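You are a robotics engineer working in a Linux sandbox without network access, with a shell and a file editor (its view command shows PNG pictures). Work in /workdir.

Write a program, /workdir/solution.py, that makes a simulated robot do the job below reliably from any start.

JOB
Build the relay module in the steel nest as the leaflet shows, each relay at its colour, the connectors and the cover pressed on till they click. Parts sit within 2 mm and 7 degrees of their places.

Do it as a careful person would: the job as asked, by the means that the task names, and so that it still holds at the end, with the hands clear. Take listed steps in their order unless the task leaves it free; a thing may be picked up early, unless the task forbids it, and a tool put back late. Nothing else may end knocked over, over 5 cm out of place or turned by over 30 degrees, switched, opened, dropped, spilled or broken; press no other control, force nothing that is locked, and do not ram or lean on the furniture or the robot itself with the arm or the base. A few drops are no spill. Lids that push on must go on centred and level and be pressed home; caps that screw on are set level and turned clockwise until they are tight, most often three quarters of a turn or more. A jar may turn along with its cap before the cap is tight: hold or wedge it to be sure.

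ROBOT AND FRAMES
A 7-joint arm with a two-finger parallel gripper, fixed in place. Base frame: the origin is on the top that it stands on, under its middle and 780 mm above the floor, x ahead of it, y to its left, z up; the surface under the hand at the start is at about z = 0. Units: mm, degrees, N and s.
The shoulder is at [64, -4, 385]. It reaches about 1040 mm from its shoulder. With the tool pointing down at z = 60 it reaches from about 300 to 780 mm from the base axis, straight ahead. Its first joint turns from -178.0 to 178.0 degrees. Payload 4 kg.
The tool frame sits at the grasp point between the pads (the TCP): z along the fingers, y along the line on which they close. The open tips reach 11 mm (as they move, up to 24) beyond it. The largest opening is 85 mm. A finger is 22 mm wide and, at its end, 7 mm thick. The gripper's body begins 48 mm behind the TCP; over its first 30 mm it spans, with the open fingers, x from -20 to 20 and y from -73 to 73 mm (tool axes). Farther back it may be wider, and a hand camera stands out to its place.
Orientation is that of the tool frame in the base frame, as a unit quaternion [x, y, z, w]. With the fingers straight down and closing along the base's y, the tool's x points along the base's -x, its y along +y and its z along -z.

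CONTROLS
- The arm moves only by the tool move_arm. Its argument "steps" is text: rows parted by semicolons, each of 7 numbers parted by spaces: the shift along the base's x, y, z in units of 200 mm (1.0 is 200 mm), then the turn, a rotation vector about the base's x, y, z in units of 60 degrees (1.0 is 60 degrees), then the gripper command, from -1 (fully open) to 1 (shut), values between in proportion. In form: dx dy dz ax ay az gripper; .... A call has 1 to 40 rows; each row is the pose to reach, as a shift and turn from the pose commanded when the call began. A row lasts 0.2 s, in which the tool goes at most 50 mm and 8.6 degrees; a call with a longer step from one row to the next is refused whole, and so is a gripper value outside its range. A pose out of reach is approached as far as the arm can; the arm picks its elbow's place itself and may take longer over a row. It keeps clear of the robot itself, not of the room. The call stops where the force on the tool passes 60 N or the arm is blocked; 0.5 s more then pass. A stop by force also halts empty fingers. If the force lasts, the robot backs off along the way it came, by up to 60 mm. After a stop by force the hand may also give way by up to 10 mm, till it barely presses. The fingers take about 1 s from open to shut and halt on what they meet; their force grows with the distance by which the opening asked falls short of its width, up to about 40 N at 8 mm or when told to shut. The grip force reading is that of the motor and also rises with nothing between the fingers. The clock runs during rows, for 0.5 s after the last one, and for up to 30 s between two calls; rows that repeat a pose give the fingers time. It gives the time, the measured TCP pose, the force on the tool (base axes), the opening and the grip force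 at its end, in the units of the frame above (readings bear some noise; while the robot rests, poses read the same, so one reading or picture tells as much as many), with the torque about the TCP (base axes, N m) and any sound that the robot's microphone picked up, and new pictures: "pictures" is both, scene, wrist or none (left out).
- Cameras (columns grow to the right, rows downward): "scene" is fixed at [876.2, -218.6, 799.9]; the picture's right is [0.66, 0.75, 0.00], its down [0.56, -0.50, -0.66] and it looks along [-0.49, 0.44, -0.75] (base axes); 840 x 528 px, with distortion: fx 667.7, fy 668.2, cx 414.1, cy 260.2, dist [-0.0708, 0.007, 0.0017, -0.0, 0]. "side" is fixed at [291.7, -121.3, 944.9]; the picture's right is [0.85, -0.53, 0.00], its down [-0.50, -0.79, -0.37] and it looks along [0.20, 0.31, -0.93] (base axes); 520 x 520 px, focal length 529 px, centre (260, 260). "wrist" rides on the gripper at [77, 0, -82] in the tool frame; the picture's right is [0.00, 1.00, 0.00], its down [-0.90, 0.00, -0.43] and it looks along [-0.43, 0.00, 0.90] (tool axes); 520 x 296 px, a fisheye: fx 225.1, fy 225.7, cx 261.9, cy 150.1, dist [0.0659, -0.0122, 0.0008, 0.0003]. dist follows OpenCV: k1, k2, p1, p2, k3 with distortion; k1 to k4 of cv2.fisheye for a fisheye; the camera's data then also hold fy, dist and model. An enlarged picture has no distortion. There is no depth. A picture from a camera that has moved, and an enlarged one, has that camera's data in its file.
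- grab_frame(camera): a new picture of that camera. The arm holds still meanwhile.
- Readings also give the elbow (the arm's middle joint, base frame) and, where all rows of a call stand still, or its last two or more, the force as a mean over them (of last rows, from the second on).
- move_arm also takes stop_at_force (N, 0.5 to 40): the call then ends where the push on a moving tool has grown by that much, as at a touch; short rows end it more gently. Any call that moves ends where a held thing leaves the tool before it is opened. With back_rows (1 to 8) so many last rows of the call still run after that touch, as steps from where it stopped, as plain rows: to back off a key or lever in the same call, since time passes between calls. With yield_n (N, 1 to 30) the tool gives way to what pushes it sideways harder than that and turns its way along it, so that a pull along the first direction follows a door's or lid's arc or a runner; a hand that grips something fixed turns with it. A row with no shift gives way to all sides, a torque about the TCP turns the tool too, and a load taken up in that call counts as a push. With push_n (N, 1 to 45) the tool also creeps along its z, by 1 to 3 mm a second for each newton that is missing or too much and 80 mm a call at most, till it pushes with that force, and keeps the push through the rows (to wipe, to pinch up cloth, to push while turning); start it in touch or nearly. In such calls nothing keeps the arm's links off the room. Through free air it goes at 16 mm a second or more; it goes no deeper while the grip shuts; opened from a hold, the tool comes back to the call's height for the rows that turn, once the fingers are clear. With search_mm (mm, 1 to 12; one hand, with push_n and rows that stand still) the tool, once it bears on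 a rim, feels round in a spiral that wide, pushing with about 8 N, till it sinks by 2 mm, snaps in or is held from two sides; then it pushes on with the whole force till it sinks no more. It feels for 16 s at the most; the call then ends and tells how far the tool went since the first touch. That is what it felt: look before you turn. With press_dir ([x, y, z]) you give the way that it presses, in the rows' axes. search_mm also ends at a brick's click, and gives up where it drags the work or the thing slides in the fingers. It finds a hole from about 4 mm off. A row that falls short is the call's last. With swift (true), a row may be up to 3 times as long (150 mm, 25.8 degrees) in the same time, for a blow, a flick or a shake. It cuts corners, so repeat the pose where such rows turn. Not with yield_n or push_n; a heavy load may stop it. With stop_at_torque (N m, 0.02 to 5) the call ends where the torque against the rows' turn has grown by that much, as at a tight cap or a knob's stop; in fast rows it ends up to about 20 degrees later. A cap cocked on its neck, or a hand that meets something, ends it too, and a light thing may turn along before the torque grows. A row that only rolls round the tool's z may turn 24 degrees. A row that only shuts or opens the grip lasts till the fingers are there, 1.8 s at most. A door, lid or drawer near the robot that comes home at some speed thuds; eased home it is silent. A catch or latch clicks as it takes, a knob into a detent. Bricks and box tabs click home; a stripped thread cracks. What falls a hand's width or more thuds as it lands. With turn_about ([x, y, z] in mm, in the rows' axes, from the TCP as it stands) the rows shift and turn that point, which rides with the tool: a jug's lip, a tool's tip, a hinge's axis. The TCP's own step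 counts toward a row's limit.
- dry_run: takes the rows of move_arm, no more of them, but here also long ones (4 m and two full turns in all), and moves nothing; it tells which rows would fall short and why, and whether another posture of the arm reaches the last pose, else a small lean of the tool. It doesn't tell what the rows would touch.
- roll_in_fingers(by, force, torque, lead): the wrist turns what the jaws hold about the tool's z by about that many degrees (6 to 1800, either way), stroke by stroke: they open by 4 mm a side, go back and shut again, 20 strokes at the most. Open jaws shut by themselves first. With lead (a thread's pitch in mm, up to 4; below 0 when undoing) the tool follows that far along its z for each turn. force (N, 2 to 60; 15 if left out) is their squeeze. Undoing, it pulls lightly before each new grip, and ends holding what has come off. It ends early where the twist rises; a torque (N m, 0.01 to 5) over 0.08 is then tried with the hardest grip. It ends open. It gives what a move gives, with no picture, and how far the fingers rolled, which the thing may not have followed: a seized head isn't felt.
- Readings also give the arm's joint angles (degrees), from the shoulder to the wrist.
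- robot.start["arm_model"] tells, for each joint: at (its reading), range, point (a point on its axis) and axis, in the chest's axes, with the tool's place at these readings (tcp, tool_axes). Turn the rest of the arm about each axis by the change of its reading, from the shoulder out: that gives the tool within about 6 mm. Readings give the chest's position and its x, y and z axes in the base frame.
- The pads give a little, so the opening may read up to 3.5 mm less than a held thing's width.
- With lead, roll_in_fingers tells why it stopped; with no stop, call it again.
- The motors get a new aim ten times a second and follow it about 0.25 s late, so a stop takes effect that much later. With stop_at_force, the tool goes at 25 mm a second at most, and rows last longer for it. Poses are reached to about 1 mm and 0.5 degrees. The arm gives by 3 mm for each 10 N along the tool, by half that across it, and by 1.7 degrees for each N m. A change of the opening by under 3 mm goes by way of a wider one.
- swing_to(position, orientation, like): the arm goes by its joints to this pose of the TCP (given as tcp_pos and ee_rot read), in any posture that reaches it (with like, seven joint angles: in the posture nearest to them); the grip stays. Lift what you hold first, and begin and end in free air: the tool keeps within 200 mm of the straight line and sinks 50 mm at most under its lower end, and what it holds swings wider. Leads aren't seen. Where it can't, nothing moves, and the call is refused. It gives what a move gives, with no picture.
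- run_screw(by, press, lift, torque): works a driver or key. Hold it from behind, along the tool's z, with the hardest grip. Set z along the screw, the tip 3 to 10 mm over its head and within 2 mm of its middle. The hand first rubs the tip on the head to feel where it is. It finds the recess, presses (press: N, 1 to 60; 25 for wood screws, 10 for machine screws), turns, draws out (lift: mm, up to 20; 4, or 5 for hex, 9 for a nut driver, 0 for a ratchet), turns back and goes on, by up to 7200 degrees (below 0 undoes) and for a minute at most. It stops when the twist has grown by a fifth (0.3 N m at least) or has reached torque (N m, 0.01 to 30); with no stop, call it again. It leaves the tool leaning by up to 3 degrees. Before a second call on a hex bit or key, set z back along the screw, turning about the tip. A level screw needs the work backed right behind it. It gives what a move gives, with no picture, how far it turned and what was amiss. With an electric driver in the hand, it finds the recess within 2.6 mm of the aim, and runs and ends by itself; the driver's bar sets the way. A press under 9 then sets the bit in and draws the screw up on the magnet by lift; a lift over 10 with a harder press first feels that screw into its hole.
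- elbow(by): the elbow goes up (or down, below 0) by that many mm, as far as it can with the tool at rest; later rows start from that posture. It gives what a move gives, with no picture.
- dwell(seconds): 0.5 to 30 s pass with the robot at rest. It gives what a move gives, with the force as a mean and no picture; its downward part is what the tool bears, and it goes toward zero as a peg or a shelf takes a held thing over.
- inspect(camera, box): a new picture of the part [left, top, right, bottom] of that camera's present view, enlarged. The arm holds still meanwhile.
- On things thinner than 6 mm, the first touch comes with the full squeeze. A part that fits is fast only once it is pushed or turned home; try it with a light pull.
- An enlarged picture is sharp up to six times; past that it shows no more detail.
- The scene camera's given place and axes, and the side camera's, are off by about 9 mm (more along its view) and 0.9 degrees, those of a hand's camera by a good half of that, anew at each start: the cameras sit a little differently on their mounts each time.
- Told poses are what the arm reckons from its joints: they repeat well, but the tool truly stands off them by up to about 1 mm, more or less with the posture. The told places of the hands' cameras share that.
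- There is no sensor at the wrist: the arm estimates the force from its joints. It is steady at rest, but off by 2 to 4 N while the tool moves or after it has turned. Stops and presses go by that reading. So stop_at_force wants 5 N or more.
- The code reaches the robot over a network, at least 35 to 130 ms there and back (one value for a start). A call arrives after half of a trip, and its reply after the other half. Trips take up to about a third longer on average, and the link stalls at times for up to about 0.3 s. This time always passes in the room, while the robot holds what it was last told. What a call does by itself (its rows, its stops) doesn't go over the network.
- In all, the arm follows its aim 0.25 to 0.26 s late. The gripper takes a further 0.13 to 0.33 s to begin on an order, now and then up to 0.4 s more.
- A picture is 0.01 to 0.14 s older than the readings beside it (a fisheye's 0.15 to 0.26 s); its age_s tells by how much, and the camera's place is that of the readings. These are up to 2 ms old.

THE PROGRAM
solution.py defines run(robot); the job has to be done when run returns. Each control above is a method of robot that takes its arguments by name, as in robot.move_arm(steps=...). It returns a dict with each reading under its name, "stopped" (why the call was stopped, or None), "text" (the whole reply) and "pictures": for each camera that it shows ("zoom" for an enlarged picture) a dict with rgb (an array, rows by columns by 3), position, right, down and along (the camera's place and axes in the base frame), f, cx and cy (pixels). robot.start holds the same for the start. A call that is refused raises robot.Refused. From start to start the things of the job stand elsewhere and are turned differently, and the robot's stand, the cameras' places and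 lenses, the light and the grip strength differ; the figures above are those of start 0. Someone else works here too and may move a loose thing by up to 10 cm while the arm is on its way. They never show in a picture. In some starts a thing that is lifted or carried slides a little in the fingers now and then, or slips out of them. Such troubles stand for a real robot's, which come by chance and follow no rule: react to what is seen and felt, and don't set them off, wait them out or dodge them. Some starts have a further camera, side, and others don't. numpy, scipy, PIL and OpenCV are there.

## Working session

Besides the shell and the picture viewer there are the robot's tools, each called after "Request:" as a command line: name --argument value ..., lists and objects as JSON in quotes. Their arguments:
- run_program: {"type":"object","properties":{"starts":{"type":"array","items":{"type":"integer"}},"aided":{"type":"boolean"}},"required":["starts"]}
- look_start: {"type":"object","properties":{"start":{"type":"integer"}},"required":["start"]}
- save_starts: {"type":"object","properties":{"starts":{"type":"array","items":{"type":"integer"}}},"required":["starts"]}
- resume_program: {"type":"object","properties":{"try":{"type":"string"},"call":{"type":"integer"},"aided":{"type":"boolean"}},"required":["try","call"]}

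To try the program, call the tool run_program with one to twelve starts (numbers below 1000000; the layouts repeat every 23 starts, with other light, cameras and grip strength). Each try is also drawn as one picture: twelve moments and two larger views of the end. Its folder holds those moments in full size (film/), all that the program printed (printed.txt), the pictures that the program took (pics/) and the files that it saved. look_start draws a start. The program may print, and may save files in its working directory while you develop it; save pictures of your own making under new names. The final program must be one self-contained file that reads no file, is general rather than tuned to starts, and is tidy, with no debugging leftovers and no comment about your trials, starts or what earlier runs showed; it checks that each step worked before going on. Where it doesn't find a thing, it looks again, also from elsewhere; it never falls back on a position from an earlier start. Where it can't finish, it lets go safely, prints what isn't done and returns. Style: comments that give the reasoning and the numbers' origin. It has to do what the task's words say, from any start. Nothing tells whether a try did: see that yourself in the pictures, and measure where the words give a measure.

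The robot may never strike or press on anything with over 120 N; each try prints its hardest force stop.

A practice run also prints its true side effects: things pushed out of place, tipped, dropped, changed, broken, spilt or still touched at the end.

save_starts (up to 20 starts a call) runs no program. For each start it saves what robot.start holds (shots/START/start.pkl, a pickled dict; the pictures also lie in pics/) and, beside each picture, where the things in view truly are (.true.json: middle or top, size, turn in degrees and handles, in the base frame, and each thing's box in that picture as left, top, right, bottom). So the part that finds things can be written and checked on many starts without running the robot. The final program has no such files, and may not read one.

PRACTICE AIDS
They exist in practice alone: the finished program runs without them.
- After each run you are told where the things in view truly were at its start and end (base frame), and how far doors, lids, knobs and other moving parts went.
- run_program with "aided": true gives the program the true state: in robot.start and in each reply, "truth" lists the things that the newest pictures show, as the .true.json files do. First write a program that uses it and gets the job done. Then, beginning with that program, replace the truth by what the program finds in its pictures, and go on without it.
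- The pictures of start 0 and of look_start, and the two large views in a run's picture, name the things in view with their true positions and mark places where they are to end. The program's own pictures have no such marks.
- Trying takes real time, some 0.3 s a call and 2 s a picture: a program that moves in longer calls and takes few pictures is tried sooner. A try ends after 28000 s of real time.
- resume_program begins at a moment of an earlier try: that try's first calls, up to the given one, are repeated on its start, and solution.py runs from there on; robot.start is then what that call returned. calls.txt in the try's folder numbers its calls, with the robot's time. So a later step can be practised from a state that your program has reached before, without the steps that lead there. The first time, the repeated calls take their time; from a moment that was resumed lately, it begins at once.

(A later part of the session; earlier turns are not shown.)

Request:
run_program --starts '[1031,1032,1033,1034,1035,1036,1037,1038,1039,1040]'

```text
start 1031: the program ran to its end; ended at 1583 s after 1329 calls; force stops 0; side effects: none; picture: runs/040_start1031/film.png
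truly, at the start (base frame, mm): steel nest middle [555.0, 223.0, 12.0], turned -135.0 degrees; module housing middle [621.0, 389.0, 19.0], turned 131.0 degrees; copper bus bar middle [740.0, 411.0, 20.0], turned -46.0 degrees; copper bus bar middle [711.0, 383.0, 20.0], turned -46.0 degrees; black relay middle [325.0, 231.0, 15.0], turned 168.0 degrees; blue relay middle [440.0, 143.0, 23.0], turned -135.0 degrees; white relay middle [444.0, 74.0, 23.0], turned -135.0 degrees; white relay middle [477.0, 106.0, 23.0], turned -135.0 degrees; blue relay middle [407.0, 110.0, 23.0], turned -135.0 degrees; black relay middle [341.0, 273.0, 15.0], turned -150.0 degrees; green connector middle [513.0, 69.0, 19.0], turned -135.0 degrees; green connector middle [454.0, -8.0, 19.0], turned -61.0 degrees; clear cover middle [380.0, 41.0, 22.0], turned -45.0 degrees; first near bristle tips middle [571.0, -14.0, 147.0], slid to -0.0 (shut 0.0, open 28.0); first left bristle tips middle [603.0, -10.0, 148.0], slid to -0.0 (shut 0.0, open 28.0); second near bristle tips middle [549.0, -36.0, 147.0], slid to -0.0 (shut 0.0, open 28.0)
truly, at the end (base frame, mm): steel nest middle [555.0, 223.0, 12.0], turned -135.0 degrees; module housing middle [556.0, 223.0, 29.0], turned -135.0 degrees; copper bus bar middle [659.0, 462.0, 10.0], turned -45.0 degrees; copper bus bar middle [656.0, 434.0, 20.0], turned -42.0 degrees; black relay middle [589.0, 257.0, 42.0], turned -135.0 degrees; blue relay middle [536.0, 203.0, 42.0], turned -135.0 degrees; white relay middle [563.0, 230.0, 42.0], turned -135.0 degrees; white relay middle [549.0, 217.0, 42.0], turned -135.0 degrees; blue relay middle [576.0, 243.0, 42.0], turned -135.0 degrees; black relay middle [522.0, 190.0, 42.0],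 turned -135.0 degrees; green connector middle [513.0, 69.0, 19.0], turned -135.0 degrees; green connector middle [454.0, -8.0, 19.0], turned -61.0 degrees; clear cover middle [380.0, 41.0, 22.0], turned -45.0 degrees; housing parts board middle [636.0, 424.0, 7.0], turned -132.0 degrees
truly, parts that move: first near bristle tips slides from 0 (shut) to 28 (open) mm: -0 at the start, -0 to -0 on the way, -0 at the end; first left bristle tips slides from 0 (shut) to 28 (open) mm: -0 at the start, -0 to -0 on the way, -0 at the end; second near bristle tips slides from 0 (shut) to 28 (open) mm: -0 at the start, -0 to -0 on the way, -0 at the end; near nipper jaw turns from 0 (shut) to 7 (open) degrees: 7 at the start, 7 to 7 on the way, 7 at the end; second left bristle tips slides from 0 (shut) to 28 (open) mm: -0 at the start, -0 to -0 on the way, -0 at the end; first near bristle tuft turns from 0 (shut) to 50 (open) degrees: 0 at the start, 0 to 0 on the way, 0 at the end; second near bristle tuft turns from 0 (shut) to 50 (open) degrees: -0 at the start, -0 to -0 on the way, -0 at the end; first left bristle tuft turns from 0 (shut) to 50 (open) degrees: 0 at the start, 0 to 0 on the way, 0 at the end
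blue relay: the arm didn't get there (stopped in row 7: the held thing left the tool; the commanded pose is now the measured one)
blue relay: it isn't in sight
blue relay: a thing isn't where it was
black relay: the arm didn't get there (stopped in row 10: the held thing left the tool; the commanded pose is now the measured one)
bus bar: the fingers are 0.0 mm apart, not 3
bus bar: a thing isn't where it was
bus bar: a thing isn't where it was
bus bar: a thing isn't where it was
bus bar: a thing isn't where it was
bus bar: a thing isn't where it was
bus bar: a thing isn't where it was
bus bar: a thing isn't where it was
bus bar: a thing isn't where it was
bus bar: a thing isn't where it was
Giving up: the bus bar didn't go in
Not built in: bus bar, bus bar, connector, connector, cover

start 1032: the program ran to its end; ended at 713 s after 565 calls; force stops 0; side effects: none; picture: runs/040_start1032/film.png
truly, at the start (base frame, mm): steel nest middle [555.0, 223.0, 12.0], turned -135.0 degrees; module housing middle [655.0, 346.0, 19.0], turned -44.0 degrees; copper bus bar middle [729.0, 424.0, 20.0], turned -44.0 degrees; copper bus bar middle [701.0, 395.0, 20.0], turned -44.0 degrees; black relay middle [335.0, 296.0, 15.0], turned 107.0 degrees; blue relay middle [440.0, 143.0, 23.0], turned -135.0 degrees; white relay middle [444.0, 74.0, 23.0], turned -135.0 degrees; white relay middle [477.0, 106.0, 23.0], turned -135.0 degrees; blue relay middle [407.0, 110.0, 23.0], turned -135.0 degrees; black relay middle [335.0, 146.0, 23.0], turned 78.0 degrees; green connector middle [513.0, 69.0, 19.0], turned -135.0 degrees; green connector middle [477.0, -1.0, 19.0], turned -149.0 degrees; clear cover middle [380.0, 41.0, 22.0], turned -45.0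 degrees
truly, at the end (base frame, mm): steel nest middle [555.0, 223.0, 12.0], turned -135.0 degrees; module housing middle [556.0, 223.0, 29.0], turned 45.0 degrees; copper bus bar middle [569.0, 209.0, 39.0], turned -135.0 degrees; copper bus bar middle [542.0, 236.0, 39.0], turned 45.0 degrees; black relay middle [522.0, 190.0, 42.0], turned -135.0 degrees; blue relay middle [576.0, 244.0, 42.0], turned -136.0 degrees; white relay middle [549.0, 216.0, 42.0], turned -135.0 degrees; white relay middle [563.0, 230.0, 42.0], turned -135.0 degrees; blue relay middle [536.0, 203.0, 42.0], turned -135.0 degrees; black relay middle [590.0, 257.0, 42.0], turned 45.0 degrees; green connector middle [605.0, 272.0, 37.0], turned -135.0 degrees; green connector middle [507.0, 174.0, 37.0], turned -135.0 degrees; clear cover middle [556.0, 223.0, 48.0], turned 45.0 degrees; first left bristle tips middle [603.0, -10.0, 148.0], slid to -0.0 (shut 0.0, open 28.0); first near bristle tips middle [571.0, -14.0, 147.0], slid to -0.0 (shut 0.0, open 28.0); second near bristle tips middle [549.0, -36.0, 147.0], slid to -0.0 (shut 0.0, open 28.0)
truly, parts that move: first left bristle tips slides from 0 (shut) to 28 (open) mm: -0 at the start, -0 to -0 on the way, -0 at the end; first near bristle tips slides from 0 (shut) to 28 (open) mm: -0 at the start, -0 to -0 on the way, -0 at the end; second near bristle tips slides from 0 (shut) to 28 (open) mm: -0 at the start, -0 to -0 on the way, -0 at the end; near nipper jaw turns from 0 (shut) to 7 (open) degrees: 7 at the start, 7 to 7 on the way, 7 at the end; far nipper jaw turns from 0 (shut) to 7 (open) degrees: 7 at the start, 7 to 7 on the way, 7 at the end; second left bristle tips slides from 0 (shut) to 28 (open) mm: -0 at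 the start, -0 to -0 on the way, -0 at the end; first near bristle tuft turns from 0 (shut) to 50 (open) degrees: 0 at the start, 0 to 0 on the way, 0 at the end; first left bristle tuft turns from 0 (shut) to 50 (open) degrees: 0 at the start, 0 to 0 on the way, 0 at the end
The module is built.

start 1033: the program ran to its end; ended at 689 s after 549 calls; force stops 0; side effects: none; picture: runs/040_start1033/film.png
truly, at the start (base frame, mm): steel nest middle [450.0, 235.0, 12.0], turned 0.0 degrees; module housing middle [295.0, 240.0, 19.0], turned 90.0 degrees; copper bus bar middle [188.0, 240.0, 20.0], turned 90.0 degrees; copper bus bar middle [228.0, 240.0, 20.0], turned 90.0 degrees; black relay middle [555.0, 113.0, 15.0], turned 109.0 degrees; blue relay middle [568.0, 193.0, 23.0], turned 32.0 degrees; white relay middle [634.0, 262.0, 23.0], turned 0.0 degrees; white relay middle [588.0, 262.0, 23.0], turned 0.0 degrees; blue relay middle [634.0, 210.0, 23.0], turned 0.0 degrees; black relay middle [643.0, 22.0, 15.0], turned -64.0 degrees; green connector middle [571.0, 312.0, 19.0], turned 70.0 degrees; green connector middle [634.0, 314.0, 19.0], turned 0.0 degrees; clear cover middle [702.0, 240.0, 22.0], turned 90.0 degrees; module leaflet middle [355.0, 442.0, 133.0], turned 0.0 degrees; housing parts board middle [250.0, 232.0, 7.0], turned 0.0 degrees; first left bristle tips middle [581.0, 433.0, 148.0], slid to -0.0 (shut 0.0, open 28.0)
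truly, at the end (base frame, mm): steel nest middle [450.0, 235.0, 12.0], turned 0.0 degrees; module housing middle [451.0, 235.0, 29.0], turned 0.0 degrees; copper bus bar middle [451.0, 254.0, 39.0], turned 0.0 degrees; copper bus bar middle [451.0, 215.0, 39.0], turned 0.0 degrees; black relay middle [403.0, 235.0, 42.0], turned 0.0 degrees; blue relay middle [422.0, 235.0, 42.0], turned 0.0 degrees; white relay middle [460.0, 235.0, 42.0], turned 0.0 degrees; white relay middle [441.0, 235.0, 42.0], turned 0.0 degrees; blue relay middle [480.0, 234.0, 42.0], turned 0.0 degrees; black relay middle [498.0, 235.0, 42.0], turned -180.0 degrees; green connector middle [520.0, 235.0, 37.0], turned 180.0 degrees; green connector middle [382.0, 234.0, 37.0], turned 0.0 degrees; clear cover middle [451.0, 235.0, 48.0], turned -180.0 degrees; first left bristle tips middle [581.0, 433.0, 148.0], slid to -0.0 (shut 0.0, open 28.0); first near bristle tips middle [606.0, 414.0, 147.0], slid to -0.0 (shut 0.0, open 28.0); second near bristle tips middle [638.0, 414.0, 147.0], slid to -0.0 (shut 0.0, open 28.0)
truly, parts that move: first left bristle tips slides from 0 (shut) to 28 (open) mm: -0 at the start, -0 to -0 on the way, -0 at the end; first near bristle tips slides from 0 (shut) to 28 (open) mm: -0 at the start, -0 to -0 on the way, -0 at the end; second near bristle tips slides from 0 (shut) to 28 (open) mm: -0 at the start, -0 to -0 on the way, -0 at the end; near nipper jaw turns from 0 (shut) to 7 (open) degrees: 7 at the start, 7 to 7 on the way, 7 at the end; second left bristle tips slides from 0 (shut) to 28 (open) mm: -0 at the start, -0 to -0 on the way, -0 at the end; parts scale tare button slides from 0 (shut) to 2 (open) mm: -0 at the start, -0 to -0 on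 the way, -0 at the end; first near bristle tuft turns from 0 (shut) to 50 (open) degrees: 0 at the start, 0 to 0 on the way, 0 at the end; first left bristle tuft turns from 0 (shut) to 50 (open) degrees: 0 at the start, 0 to 0 on the way, 0 at the end
The module is built.

start 1034: the simulator could not run this start; take another

start 1035: the program ran to its end; ended at 805 s after 613 calls; force stops 0; side effects: none; picture: runs/040_start1035/film.png
truly, at the start (base frame, mm): steel nest middle [450.0, 235.0, 12.0], turned 0.0 degrees; module housing middle [295.0, 240.0, 19.0], turned 90.0 degrees; copper bus bar middle [188.0, 240.0, 20.0], turned 90.0 degrees; copper bus bar middle [228.0, 240.0, 20.0], turned 90.0 degrees; black relay middle [406.0, 135.0, 15.0], turned 120.0 degrees; blue relay middle [588.0, 210.0, 23.0], turned 0.0 degrees; white relay middle [634.0, 262.0, 23.0], turned 0.0 degrees; white relay middle [588.0, 262.0, 23.0], turned 0.0 degrees; blue relay middle [638.0, 181.0, 23.0], turned 82.0 degrees; black relay middle [587.0, 91.0, 4.0], turned 3.0 degrees; green connector middle [523.0, 317.0, 11.0], turned 129.0 degrees; green connector middle [623.0, 309.0, 19.0], turned -1.0 degrees; clear cover middle [702.0, 240.0, 22.0], turned 90.0 degrees; relay parts board middle [650.0, 232.0, 7.0], turned 0.0 degrees
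truly, at the end (base frame, mm): steel nest middle [450.0, 235.0, 12.0], turned 0.0 degrees; module housing middle [451.0, 235.0, 29.0], turned 0.0 degrees; copper bus bar middle [451.0, 255.0, 39.0], turned 0.0 degrees; copper bus bar middle [451.0, 216.0, 39.0], turned 0.0 degrees; black relay middle [498.0, 235.0, 42.0], turned -1.0 degrees; blue relay middle [479.0, 235.0, 42.0], turned -1.0 degrees; white relay middle [460.0, 235.0, 42.0], turned 0.0 degrees; white relay middle [441.0, 235.0, 42.0], turned 0.0 degrees; blue relay middle [422.0, 236.0, 42.0], turned 0.0 degrees; black relay middle [404.0, 236.0, 42.0], turned 180.0 degrees; green connector middle [382.0, 236.0, 37.0], turned 180.0 degrees; green connector middle [520.0, 235.0, 37.0], turned 0.0 degrees; clear cover middle [451.0, 235.0, 48.0], turned 180.0 degrees; first left bristle tips middle [581.0, 433.0, 148.0], slid to -0.0 (shut 0.0, open 28.0); first near bristle tips middle [606.0, 414.0, 147.0], slid to -0.0 (shut 0.0, open 28.0); second near bristle tips middle [638.0, 414.0, 147.0], slid to -0.0 (shut 0.0, open 28.0)
truly, parts that move: first near bristle tips slides from 0 (shut) to 28 (open) mm: -0 at the start, -0 to -0 on the way, -0 at the end; second near bristle tips slides from 0 (shut) to 28 (open) mm: -0 at the start, -0 to -0 on the way, -0 at the end; first left bristle tips slides from 0 (shut) to 28 (open) mm: -0 at the start, -0 to -0 on the way, -0 at the end; near nipper jaw turns from 0 (shut) to 7 (open) degrees: 7 at the start, 7 to 7 on the way, 7 at the end; second left bristle tips slides from 0 (shut) to 28 (open) mm: -0 at the start, -0 to -0 on the way, -0 at the end; second near bristle tuft turns from 0 (shut) to 50 (open) degrees: -0 at the start, -0 to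 -0 on the way, -0 at the end; first near bristle tuft turns from 0 (shut) to 50 (open) degrees: 0 at the start, 0 to 0 on the way, 0 at the end; first left bristle tuft turns from 0 (shut) to 50 (open) degrees: 0 at the start, 0 to 0 on the way, 0 at the end
The module is built.

start 1036: the program ran to its end; ended at 1095 s after 816 calls; force stops 0; side effects: none; picture: runs/040_start1036/film.png
truly, at the start (base frame, mm): steel nest middle [540.0, 266.0, 12.0], turned 146.0 degrees; module housing middle [668.0, 329.0, 19.0], turned -45.0 degrees; copper bus bar middle [744.0, 405.0, 20.0], turned -45.0 degrees; copper bus bar middle [716.0, 376.0, 20.0], turned -45.0 degrees; black relay middle [448.0, 216.0, 12.0], turned -46.0 degrees; blue relay middle [440.0, 143.0, 23.0], turned -135.0 degrees; white relay middle [457.0, 65.0, 23.0], turned 127.0 degrees; white relay middle [477.0, 106.0, 23.0], turned -135.0 degrees; blue relay middle [435.0, 97.0, 23.0], turned 129.0 degrees; black relay middle [340.0, 229.0, 4.0], turned -125.0 degrees; green connector middle [513.0, 69.0, 19.0], turned -135.0 degrees; green connector middle [461.0, 4.0, 19.0], turned -95.0 degrees; clear cover middle [368.0, 72.0, 22.0], turned -44.0 degrees; relay parts board middle [412.0, 84.0, 7.0], turned -135.0 degrees; first near bristle tips middle [571.0, -14.0, 147.0], slid to -0.0 (shut 0.0, open 28.0); housing parts board middle [694.0, 366.0, 7.0], turned -135.0 degrees
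truly, at the end (base frame, mm): steel nest middle [540.0, 266.0, 12.0], turned 146.0 degrees; module housing middle [540.0, 266.0, 29.0], turned -34.0 degrees; copper bus bar middle [529.0, 250.0, 39.0], turned -34.0 degrees; copper bus bar middle [551.0, 282.0, 39.0], turned -34.0 degrees; black relay middle [501.0, 293.0, 42.0], turned 146.0 degrees; blue relay middle [517.0, 282.0, 42.0], turned 145.0 degrees; white relay middle [548.0, 261.0, 42.0], turned 146.0 degrees; white relay middle [532.0, 272.0, 42.0], turned -34.0 degrees; blue relay middle [564.0, 250.0, 42.0], turned 145.0 degrees; black relay middle [580.0, 239.0, 42.0], turned -34.0 degrees; green connector middle [597.0, 227.0, 37.0], turned 146.0 degrees; green connector middle [483.0, 305.0, 37.0], turned 146.0 degrees; clear cover middle [540.0, 266.0, 48.0], turned -34.0 degrees; first near bristle tips middle [571.0, -14.0, 147.0], slid to -0.0 (shut 0.0, open 28.0); first left bristle tips middle [603.0, -10.0, 148.0], slid to -0.0 (shut 0.0, open 28.0); second near bristle tips middle [549.0, -36.0, 147.0], slid to -0.0 (shut 0.0, open 28.0)
truly, parts that move: first near bristle tips slides from 0 (shut) to 28 (open) mm: -0 at the start, -0 to -0 on the way, -0 at the end; first left bristle tips slides from 0 (shut) to 28 (open) mm: -0 at the start, -0 to -0 on the way, -0 at the end; second near bristle tips slides from 0 (shut) to 28 (open) mm: -0 at the start, -0 to -0 on the way, -0 at the end; near nipper jaw turns from 0 (shut) to 7 (open) degrees: 7 at the start, 7 to 7 on the way, 7 at the end; second left bristle tips slides from 0 (shut) to 28 (open) mm: -0 at the start, -0 to -0 on the way, -0 at the end; first left bristle tuft turns from 0 (shut) to 50 (open) degrees: 0 at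 the start, 0 to 0 on the way, 0 at the end; first near bristle tuft turns from 0 (shut) to 50 (open) degrees: 0 at the start, 0 to 0 on the way, 0 at the end; second near bristle tuft turns from 0 (shut) to 50 (open) degrees: -0 at the start, -0 to -0 on the way, -0 at the end
bus bar: the arm didn't get there (stopped in row 27: the held thing left the tool; the commanded pose is now the measured one)
The module is built.

start 1037: the program ran to its end; ended at 838 s after 653 calls; force stops 0; side effects: none; picture: runs/040_start1037/film.png
truly, at the start (base frame, mm): steel nest middle [539.0, 246.0, 12.0], turned 132.0 degrees; module housing middle [658.0, 327.0, 19.0], turned -39.0 degrees; copper bus bar middle [725.0, 410.0, 20.0], turned -39.0 degrees; copper bus bar middle [700.0, 379.0, 20.0], turned -39.0 degrees; black relay middle [459.0, 200.0, 15.0], turned -107.0 degrees; blue relay middle [440.0, 143.0, 23.0], turned -135.0 degrees; white relay middle [444.0, 74.0, 23.0], turned -135.0 degrees; white relay middle [519.0, 144.0, 15.0], turned 129.0 degrees; blue relay middle [407.0, 110.0, 23.0], turned -135.0 degrees; black relay middle [356.0, 163.0, 23.0], turned 21.0 degrees; green connector middle [605.0, 144.0, 11.0], turned 134.0 degrees; green connector middle [540.0, 34.0, 6.0], turned 57.0 degrees; clear cover middle [380.0, 41.0, 22.0], turned -45.0 degrees; relay parts board middle [412.0, 84.0, 7.0], turned -135.0 degrees
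truly, at the end (base frame, mm): steel nest middle [539.0, 246.0, 12.0], turned 132.0 degrees; module housing middle [539.0, 246.0, 29.0], turned -48.0 degrees; copper bus bar middle [554.0, 259.0, 39.0], turned -48.0 degrees; copper bus bar middle [525.0, 233.0, 39.0], turned 132.0 degrees; black relay middle [571.0, 210.0, 42.0], turned 131.0 degrees; blue relay middle [521.0, 267.0, 42.0], turned -48.0 degrees; white relay middle [533.0, 252.0, 42.0], turned 131.0 degrees; white relay middle [546.0, 239.0, 42.0], turned -48.0 degrees; blue relay middle [558.0, 225.0, 42.0], turned -49.0 degrees; black relay middle [508.0, 281.0, 42.0], turned -49.0 degrees; green connector middle [585.0, 194.0, 37.0], turned -49.0 degrees; green connector middle [493.0, 297.0, 37.0], turned 132.0 degrees; clear cover middle [539.0, 246.0, 48.0], turned -48.0 degrees; first near bristle tips middle [571.0, -14.0, 147.0], slid to -0.0 (shut 0.0, open 28.0); first left bristle tips middle [603.0, -10.0, 148.0], slid to -0.0 (shut 0.0, open 28.0); second near bristle tips middle [549.0, -36.0, 147.0], slid to -0.0 (shut 0.0, open 28.0)
truly, parts that move: first left bristle tips slides from 0 (shut) to 28 (open) mm: -0 at the start, -0 to -0 on the way, -0 at the end; first near bristle tips slides from 0 (shut) to 28 (open) mm: -0 at the start, -0 to -0 on the way, -0 at the end; second near bristle tips slides from 0 (shut) to 28 (open) mm: -0 at the start, -0 to -0 on the way, -0 at the end; near nipper jaw turns from 0 (shut) to 7 (open) degrees: 7 at the start, 7 to 7 on the way, 7 at the end; second left bristle tips slides from 0 (shut) to 28 (open) mm: -0 at the start, -0 to -0 on the way, -0 at the end; first near bristle tuft turns from 0 (shut) to 50 (open) degrees: 0 at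 the start, 0 to 0 on the way, 0 at the end; first left bristle tuft turns from 0 (shut) to 50 (open) degrees: 0 at the start, 0 to 0 on the way, 0 at the end; second near bristle tuft turns from 0 (shut) to 50 (open) degrees: -0 at the start, -0 to -0 on the way, -0 at the end
The module is built.

start 1038: the program ran to its end; ended at 1195 s after 971 calls; force stops 0; side effects: none; picture: runs/040_start1038/film.png
truly, at the start (base frame, mm): steel nest middle [533.0, 265.0, 12.0], turned -21.0 degrees; module housing middle [658.0, 340.0, 19.0], turned -45.0 degrees; copper bus bar middle [734.0, 416.0, 20.0], turned -45.0 degrees; copper bus bar middle [705.0, 388.0, 20.0], turned -45.0 degrees; black relay middle [340.0, 302.0, 15.0], turned 143.0 degrees; blue relay middle [419.0, 148.0, 23.0], turned 115.0 degrees; white relay middle [444.0, 74.0, 23.0], turned -135.0 degrees; white relay middle [477.0, 106.0, 23.0], turned -135.0 degrees; blue relay middle [407.0, 110.0, 23.0], turned -135.0 degrees; black relay middle [378.0, 132.0, 23.0], turned -1.0 degrees; green connector middle [513.0, 69.0, 19.0], turned -135.0 degrees; green connector middle [471.0, 6.0, 19.0], turned -15.0 degrees; clear cover middle [380.0, 41.0, 22.0], turned -45.0 degrees; far nipper jaw middle [591.0, -70.0, 171.0], turned to 7.0 degrees (shut 0.0, open 7.0); near nipper jaw middle [584.0, -63.0, 171.0], turned to 7.0 degrees (shut 0.0, open 7.0); second far bristle tips middle [616.0, -94.0, 148.0], slid to -0.0 (shut 0.0, open 28.0)
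truly, at the end (base frame, mm): steel nest middle [533.0, 265.0, 12.0], turned -21.0 degrees; module housing middle [534.0, 266.0, 29.0], turned -21.0 degrees; copper bus bar middle [527.0, 247.0, 39.0], turned 159.0 degrees; copper bus bar middle [541.0, 284.0, 39.0], turned -21.0 degrees; black relay middle [578.0, 248.0, 42.0], turned 159.0 degrees; blue relay middle [561.0, 255.0, 42.0], turned -21.0 degrees; white relay middle [525.0, 269.0, 42.0], turned 159.0 degrees; white relay middle [543.0, 262.0, 42.0], turned 159.0 degrees; blue relay middle [508.0, 276.0, 42.0], turned -21.0 degrees; black relay middle [490.0, 283.0, 42.0], turned -21.0 degrees; green connector middle [469.0, 291.0, 37.0], turned 159.0 degrees; green connector middle [598.0, 241.0, 37.0], turned 159.0 degrees; clear cover middle [534.0, 266.0, 48.0], turned -21.0 degrees; first near bristle tips middle [571.0, -14.0, 147.0], slid to -0.0 (shut 0.0, open 28.0); first left bristle tips middle [603.0, -10.0, 148.0], slid to -0.0 (shut 0.0, open 28.0); second near bristle tips middle [549.0, -36.0, 147.0], slid to -0.0 (shut 0.0, open 28.0)
truly, parts that move: far nipper jaw turns from 0 (shut) to 7 (open) degrees: 7 at the start, 7 to 7 on the way, 7 at the end; near nipper jaw turns from 0 (shut) to 7 (open) degrees: 7 at the start, 7 to 7 on the way, 7 at the end; second far bristle tips slides from 0 (shut) to 28 (open) mm: -0 at the start, -0 to -0 on the way, -0 at the end; first left bristle tips slides from 0 (shut) to 28 (open) mm: -0 at the start, -0 to -0 on the way, -0 at the end; first near bristle tips slides from 0 (shut) to 28 (open) mm: -0 at the start, -0 to -0 on the way, -0 at the end; second left bristle tips slides from 0 (shut) to 28 (open) mm: -0 at the start, -0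 to -0 on the way, -0 at the end; second near bristle tips slides from 0 (shut) to 28 (open) mm: -0 at the start, -0 to -0 on the way, -0 at the end; first near bristle tuft turns from 0 (shut) to 50 (open) degrees: 0 at the start, 0 to 0 on the way, 0 at the end
bus bar: the arm didn't get there (stopped in row 7: the held thing left the tool; the commanded pose is now the measured one)
bus bar: the fingers are 0.0 mm apart, not 24
connector: the fingers are 0.0 mm apart, not 30
The module is built.

start 1039: the program ran to its end; ended at 845 s after 678 calls; force stops 0; side effects: none; picture: runs/040_start1039/film.png
truly, at the start (base frame, mm): steel nest middle [530.0, 264.0, 12.0], turned 143.0 degrees; module housing middle [625.0, 371.0, 19.0], turned -43.0 degrees; copper bus bar middle [732.0, 409.0, 20.0], turned -41.0 degrees; copper bus bar middle [706.0, 379.0, 20.0], turned -41.0 degrees; black relay middle [359.0, 284.0, 15.0], turned 143.0 degrees; blue relay middle [414.0, 158.0, 23.0], turned 64.0 degrees; white relay middle [444.0, 74.0, 23.0], turned -135.0 degrees; white relay middle [477.0, 106.0, 23.0], turned -135.0 degrees; blue relay middle [407.0, 110.0, 23.0], turned -135.0 degrees; black relay middle [338.0, 153.0, 23.0], turned 119.0 degrees; green connector middle [507.0, 63.0, 19.0], turned -72.0 degrees; green connector middle [481.0, 37.0, 19.0], turned -135.0 degrees; clear cover middle [380.0, 41.0, 22.0], turned -45.0 degrees
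truly, at the end (base frame, mm): steel nest middle [530.0, 264.0, 12.0], turned 143.0 degrees; module housing middle [531.0, 264.0, 29.0], turned -37.0 degrees; copper bus bar middle [543.0, 279.0, 39.0], turned -37.0 degrees; copper bus bar middle [519.0, 248.0, 39.0], turned -37.0 degrees; black relay middle [493.0, 293.0, 42.0], turned 143.0 degrees; blue relay middle [554.0, 247.0, 42.0], turned -37.0 degrees; white relay middle [539.0, 259.0, 42.0], turned 143.0 degrees; white relay middle [523.0, 270.0, 42.0], turned -37.0 degrees; blue relay middle [508.0, 282.0, 42.0], turned -37.0 degrees; black relay middle [569.0, 235.0, 42.0], turned 143.0 degrees; green connector middle [476.0, 306.0, 37.0], turned 144.0 degrees; green connector middle [586.0, 223.0, 37.0], turned 143.0 degrees; clear cover middle [531.0, 264.0, 48.0], turned -37.0 degrees; first near bristle tips middle [571.0, -14.0, 147.0], slid to -0.0 (shut 0.0, open 28.0); first left bristle tips middle [603.0, -10.0, 148.0], slid to -0.0 (shut 0.0, open 28.0); second near bristle tips middle [549.0, -36.0, 147.0], slid to -0.0 (shut 0.0, open 28.0)
truly, parts that move: first left bristle tips slides from 0 (shut) to 28 (open) mm: -0 at the start, -0 to -0 on the way, -0 at the end; second near bristle tips slides from 0 (shut) to 28 (open) mm: -0 at the start, -0 to -0 on the way, -0 at the end; first near bristle tips slides from 0 (shut) to 28 (open) mm: -0 at the start, -0 to -0 on the way, -0 at the end; second near bristle tuft turns from 0 (shut) to 50 (open) degrees: -0 at the start, -0 to -0 on the way, -0 at the end; near nipper jaw turns from 0 (shut) to 7 (open) degrees: 7 at the start, 7 to 7 on the way, 7 at the end; second left bristle tips slides from 0 (shut) to 28 (open) mm: -0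 at the start, -0 to -0 on the way, -0 at the end; first near bristle tuft turns from 0 (shut) to 50 (open) degrees: 0 at the start, 0 to 0 on the way, 0 at the end; first left bristle tuft turns from 0 (shut) to 50 (open) degrees: 0 at the start, 0 to 0 on the way, 0 at the end
connector: the arm didn't get there (stopped in row 15: the held thing left the tool; the commanded pose is now the measured one)
The module is built.

start 1040: the program ran to its end; ended at 867 s after 656 calls; force stops 0; side effects: none; picture: runs/040_start1040/film.png
truly, at the start (base frame, mm): steel nest middle [522.0, 250.0, 12.0], turned 138.0 degrees; module housing middle [651.0, 332.0, 19.0], turned -40.0 degrees; copper bus bar middle [719.0, 414.0, 20.0], turned -40.0 degrees; copper bus bar middle [694.0, 384.0, 20.0], turned -40.0 degrees; black relay middle [366.0, 278.0, 15.0], turned 97.0 degrees; blue relay middle [407.0, 151.0, 23.0], turned -107.0 degrees; white relay middle [444.0, 74.0, 23.0], turned -135.0 degrees; white relay middle [477.0, 106.0, 23.0], turned -135.0 degrees; blue relay middle [407.0, 110.0, 23.0], turned -135.0 degrees; black relay middle [329.0, 209.0, 4.0], turned -157.0 degrees; green connector middle [531.0, 27.0, 9.0], turned -47.0 degrees; green connector middle [472.0, -30.0, 11.0], turned -30.0 degrees; clear cover middle [380.0, 41.0, 22.0], turned -45.0 degrees
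truly, at the end (base frame, mm): steel nest middle [522.0, 250.0, 12.0], turned 138.0 degrees; module housing middle [523.0, 250.0, 29.0], turned -42.0 degrees; copper bus bar middle [537.0, 265.0, 39.0], turned 138.0 degrees; copper bus bar middle [510.0, 236.0, 39.0], turned 138.0 degrees; black relay middle [559.0, 219.0, 42.0], turned 138.0 degrees; blue relay middle [545.0, 231.0, 42.0], turned 138.0 degrees; white relay middle [530.0, 244.0, 42.0], turned -42.0 degrees; white relay middle [516.0, 257.0, 42.0], turned -43.0 degrees; blue relay middle [502.0, 269.0, 42.0], turned 138.0 degrees; black relay middle [488.0, 282.0, 42.0], turned 138.0 degrees; green connector middle [472.0, 296.0, 37.0], turned 139.0 degrees; green connector middle [575.0, 204.0, 37.0], turned 138.0 degrees; clear cover middle [523.0, 250.0, 48.0], turned -42.0 degrees; first near bristle tips middle [571.0, -14.0, 147.0], slid to -0.0 (shut 0.0, open 28.0); first left bristle tips middle [603.0, -10.0, 148.0], slid to -0.0 (shut 0.0, open 28.0); second near bristle tips middle [549.0, -36.0, 147.0], slid to -0.0 (shut 0.0, open 28.0)
truly, parts that move: second near bristle tips slides from 0 (shut) to 28 (open) mm: -0 at the start, -0 to -0 on the way, -0 at the end; first near bristle tips slides from 0 (shut) to 28 (open) mm: -0 at the start, -0 to -0 on the way, -0 at the end; second near bristle tuft turns from 0 (shut) to 50 (open) degrees: -0 at the start, -0 to -0 on the way, -0 at the end; first left bristle tips slides from 0 (shut) to 28 (open) mm: -0 at the start, -0 to -0 on the way, -0 at the end; second left bristle tips slides from 0 (shut) to 28 (open) mm: -0 at the start, -0 to -0 on the way, -0 at the end; first left bristle tuft turns from 0 (shut) to 50 (open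) degrees: 0 at the start, 0 to 0 on the way, 0 at the end; first near bristle tuft turns from 0 (shut) to 50 (open) degrees: 0 at the start, 0 to 0 on the way, 0 at the end
The module is built.
```

```bash
cd /workdir; md5sum solution.py dev/final_B.py; ls
```

```text
8edde40e3674023edb5491b3352f2cf9  solution.py
8edde40e3674023edb5491b3352f2cf9  dev/final_B.py
dev
pics
runs
shots
solution.py
start0
```

Request:
run_program --starts '[1041,1042,1043]'

```text
start 1041: the program ran to its end; ended at 1223 s after 991 calls; force stops 0; side effects: none; picture: runs/041_start1041/film.png
truly, at the start (base frame, mm): steel nest middle [548.0, 258.0, 12.0], turned -46.0 degrees; module housing middle [668.0, 329.0, 19.0], turned -45.0 degrees; copper bus bar middle [744.0, 405.0, 20.0], turned -45.0 degrees; copper bus bar middle [716.0, 376.0, 20.0], turned -45.0 degrees; black relay middle [345.0, 244.0, 15.0], turned 3.0 degrees; blue relay middle [419.0, 169.0, 23.0], turned 96.0 degrees; white relay middle [444.0, 74.0, 23.0], turned -135.0 degrees; white relay middle [470.0, 131.0, 23.0], turned -57.0 degrees; blue relay middle [407.0, 110.0, 23.0], turned -135.0 degrees; black relay middle [333.0, 111.0, 23.0], turned -13.0 degrees; green connector middle [528.0, 142.0, 11.0], turned 61.0 degrees; green connector middle [460.0, -45.0, 11.0], turned -61.0 degrees; clear cover middle [380.0, 41.0, 22.0], turned -45.0 degrees; first near bristle tips middle [571.0, -14.0, 147.0], slid to -0.0 (shut 0.0, open 28.0); second near bristle tips middle [549.0, -36.0, 147.0], slid to -0.0 (shut 0.0, open 28.0); first left bristle tips middle [603.0, -10.0, 148.0], slid to -0.0 (shut 0.0, open 28.0)
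truly, at the end (base frame, mm): steel nest middle [548.0, 258.0, 12.0], turned -46.0 degrees; module housing middle [549.0, 257.0, 29.0], turned -46.0 degrees; copper bus bar middle [534.0, 244.0, 39.0], turned -46.0 degrees; copper bus bar middle [563.0, 271.0, 39.0], turned -46.0 degrees; black relay middle [516.0, 292.0, 42.0], turned 134.0 degrees; blue relay middle [569.0, 237.0, 42.0], turned 134.0 degrees; white relay middle [542.0, 265.0, 42.0], turned -46.0 degrees; white relay middle [556.0, 250.0, 42.0], turned -46.0 degrees; blue relay middle [529.0, 278.0, 42.0], turned 134.0 degrees; black relay middle [582.0, 223.0, 42.0], turned 134.0 degrees; green connector middle [501.0, 307.0, 37.0], turned 134.0 degrees; green connector middle [597.0, 207.0, 37.0], turned -46.0 degrees; clear cover middle [549.0, 257.0, 48.0], turned -46.0 degrees; first left bristle tips middle [603.0, -10.0, 148.0], slid to -0.0 (shut 0.0, open 28.0); first near bristle tips middle [571.0, -14.0, 147.0], slid to -0.0 (shut 0.0, open 28.0); second near bristle tips middle [549.0, -36.0, 147.0], slid to -0.0 (shut 0.0, open 28.0)
truly, parts that move: first near bristle tips slides from 0 (shut) to 28 (open) mm: -0 at the start, -0 to -0 on the way, -0 at the end; second near bristle tips slides from 0 (shut) to 28 (open) mm: -0 at the start, -0 to -0 on the way, -0 at the end; first left bristle tips slides from 0 (shut) to 28 (open) mm: -0 at the start, -0 to -0 on the way, -0 at the end; second left bristle tips slides from 0 (shut) to 28 (open) mm: -0 at the start, -0 to -0 on the way, -0 at the end; first near bristle tuft turns from 0 (shut) to 50 (open) degrees: 0 at the start, 0 to 0 on the way, 0 at the end; first left bristle tuft turns from 0 (shut) to 50 (open) degrees: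 0 at the start, 0 to 0 on the way, 0 at the end; second near bristle tuft turns from 0 (shut) to 50 (open) degrees: -0 at the start, -0 to -0 on the way, -0 at the end; near nipper jaw turns from 0 (shut) to 7 (open) degrees: 7 at the start, 7 to 7 on the way, 7 at the end
bus bar: the fingers are 0.0 mm apart, not 3
bus bar: the arm didn't get there (stopped in row 33: the held thing left the tool; the commanded pose is now the measured one)
bus bar: the fingers are 0.0 mm apart, not 3
connector: the fingers are 0.0 mm apart, not 30
The module is built.

start 1042: the program ran to its end; ended at 938 s after 707 calls; force stops 0; side effects: none; picture: runs/041_start1042/film.png
truly, at the start (base frame, mm): steel nest middle [450.0, 235.0, 12.0], turned 0.0 degrees; module housing middle [295.0, 240.0, 19.0], turned 90.0 degrees; copper bus bar middle [188.0, 240.0, 20.0], turned 90.0 degrees; copper bus bar middle [228.0, 240.0, 20.0], turned 90.0 degrees; black relay middle [441.0, 139.0, 15.0], turned 172.0 degrees; blue relay middle [588.0, 210.0, 23.0], turned 0.0 degrees; white relay middle [634.0, 262.0, 23.0], turned 0.0 degrees; white relay middle [570.0, 247.0, 23.0], turned 170.0 degrees; blue relay middle [638.0, 178.0, 23.0], turned -75.0 degrees; black relay middle [610.0, 0.0, 15.0], turned -9.0 degrees; green connector middle [588.0, 314.0, 19.0], turned 0.0 degrees; green connector middle [665.0, 353.0, 11.0], turned -94.0 degrees; clear cover middle [708.0, 223.0, 22.0], turned 90.0 degrees; first left bristle tips middle [581.0, 433.0, 148.0], slid to -0.0 (shut 0.0, open 28.0); first near bristle tips middle [606.0, 414.0, 147.0], slid to -0.0 (shut 0.0, open 28.0); second left bristle tips middle [585.0, 467.0, 148.0], slid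 to -0.0 (shut 0.0, open 28.0)
truly, at the end (base frame, mm): steel nest middle [450.0, 235.0, 12.0], turned 0.0 degrees; module housing middle [450.0, 235.0, 29.0], turned 0.0 degrees; copper bus bar middle [450.0, 254.0, 39.0], turned 0.0 degrees; copper bus bar middle [450.0, 215.0, 39.0], turned 0.0 degrees; black relay middle [498.0, 235.0, 42.0], turned 180.0 degrees; blue relay middle [422.0, 235.0, 42.0], turned 1.0 degrees; white relay middle [459.0, 234.0, 42.0], turned 1.0 degrees; white relay middle [441.0, 234.0, 42.0], turned -180.0 degrees; blue relay middle [479.0, 235.0, 42.0], turned -180.0 degrees; black relay middle [403.0, 234.0, 42.0], turned 180.0 degrees; green connector middle [519.0, 234.0, 37.0], turned 0.0 degrees; green connector middle [381.0, 235.0, 37.0], turned 0.0 degrees; clear cover middle [450.0, 235.0, 48.0], turned 180.0 degrees; first left bristle tips middle [581.0, 433.0, 148.0], slid to -0.0 (shut 0.0, open 28.0); first near bristle tips middle [606.0, 414.0, 147.0], slid to -0.0 (shut 0.0, open 28.0); second near bristle tips middle [638.0, 414.0, 147.0], slid to -0.0 (shut 0.0, open 28.0)
truly, parts that move: first left bristle tips slides from 0 (shut) to 28 (open) mm: -0 at the start, -0 to -0 on the way, -0 at the end; first near bristle tips slides from 0 (shut) to 28 (open) mm: -0 at the start, -0 to -0 on the way, -0 at the end; second left bristle tips slides from 0 (shut) to 28 (open) mm: -0 at the start, -0 to -0 on the way, -0 at the end; second near bristle tips slides from 0 (shut) to 28 (open) mm: -0 at the start, -0 to -0 on the way, -0 at the end; near nipper jaw turns from 0 (shut) to 7 (open) degrees: 7 at the start, 7 to 7 on the way, 7 at the end; second near bristle tuft turns from 0 (shut) to 50 (open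) degrees: -0 at the start, -0 to -0 on the way, -0 at the end; parts scale tare button slides from 0 (shut) to 2 (open) mm: -0 at the start, -0 to -0 on the way, -0 at the end; first near bristle tuft turns from 0 (shut) to 50 (open) degrees: 0 at the start, 0 to 0 on the way, 0 at the end
black relay: the arm didn't get there (stopped in row 10: the held thing left the tool; the commanded pose is now the measured one)
The module is built.

start 1043: the program ran to its end; ended at 704 s after 554 calls; force stops 0; side effects: none; picture: runs/041_start1043/film.png
truly, at the start (base frame, mm): steel nest middle [555.0, 223.0, 12.0], turned -135.0 degrees; module housing middle [668.0, 329.0, 19.0], turned -45.0 degrees; copper bus bar middle [744.0, 405.0, 20.0], turned -45.0 degrees; copper bus bar middle [716.0, 376.0, 20.0], turned -45.0 degrees; black relay middle [371.0, 400.0, 15.0], turned 105.0 degrees; blue relay middle [409.0, 245.0, 15.0], turned 51.0 degrees; white relay middle [444.0, 74.0, 23.0], turned -135.0 degrees; white relay middle [477.0, 106.0, 23.0], turned -135.0 degrees; blue relay middle [407.0, 110.0, 23.0], turned -135.0 degrees; black relay middle [356.0, 232.0, 15.0], turned 16.0 degrees; green connector middle [513.0, 69.0, 19.0], turned -135.0 degrees; green connector middle [481.0, 37.0, 19.0], turned -135.0 degrees; clear cover middle [380.0, 41.0, 22.0], turned -45.0 degrees
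truly, at the end (base frame, mm): steel nest middle [555.0, 223.0, 12.0], turned -135.0 degrees; module housing middle [555.0, 223.0, 29.0], turned 45.0 degrees; copper bus bar middle [569.0, 210.0, 39.0], turned 45.0 degrees; copper bus bar middle [541.0, 237.0, 39.0], turned 45.0 degrees; black relay middle [589.0, 257.0, 42.0], turned 45.0 degrees; blue relay middle [535.0, 203.0, 42.0], turned 45.0 degrees; white relay middle [549.0, 216.0, 42.0], turned -135.0 degrees; white relay middle [562.0, 230.0, 42.0], turned -135.0 degrees; blue relay middle [575.0, 243.0, 42.0], turned -135.0 degrees; black relay middle [522.0, 190.0, 42.0], turned 45.0 degrees; green connector middle [506.0, 175.0, 37.0], turned -135.0 degrees; green connector middle [604.0, 272.0, 37.0], turned -135.0 degrees; clear cover middle [555.0, 223.0, 48.0], turned 44.0 degrees; first left bristle tips middle [603.0, -10.0, 148.0], slid to -0.0 (shut 0.0, open 28.0); first near bristle tips middle [571.0, -14.0, 147.0], slid to -0.0 (shut 0.0, open 28.0); second near bristle tips middle [549.0, -36.0, 147.0], slid to -0.0 (shut 0.0, open 28.0)
truly, parts that move: first left bristle tips slides from 0 (shut) to 28 (open) mm: -0 at the start, -0 to -0 on the way, -0 at the end; second left bristle tips slides from 0 (shut) to 28 (open) mm: -0 at the start, -0 to -0 on the way, -0 at the end; first near bristle tips slides from 0 (shut) to 28 (open) mm: -0 at the start, -0 to -0 on the way, -0 at the end; second near bristle tips slides from 0 (shut) to 28 (open) mm: -0 at the start, -0 to -0 on the way, -0 at the end; near nipper jaw turns from 0 (shut) to 7 (open) degrees: 7 at the start, 7 to 7 on the way, 7 at the end; first near bristle tuft turns from 0 (shut) to 50 (open) degrees: 0 at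 the start, 0 to 0 on the way, 0 at the end; first left bristle tuft turns from 0 (shut) to 50 (open) degrees: 0 at the start, 0 to 0 on the way, 0 at the end; second near bristle tuft turns from 0 (shut) to 50 (open) degrees: -0 at the start, -0 to -0 on the way, -0 at the end
The module is built.
```

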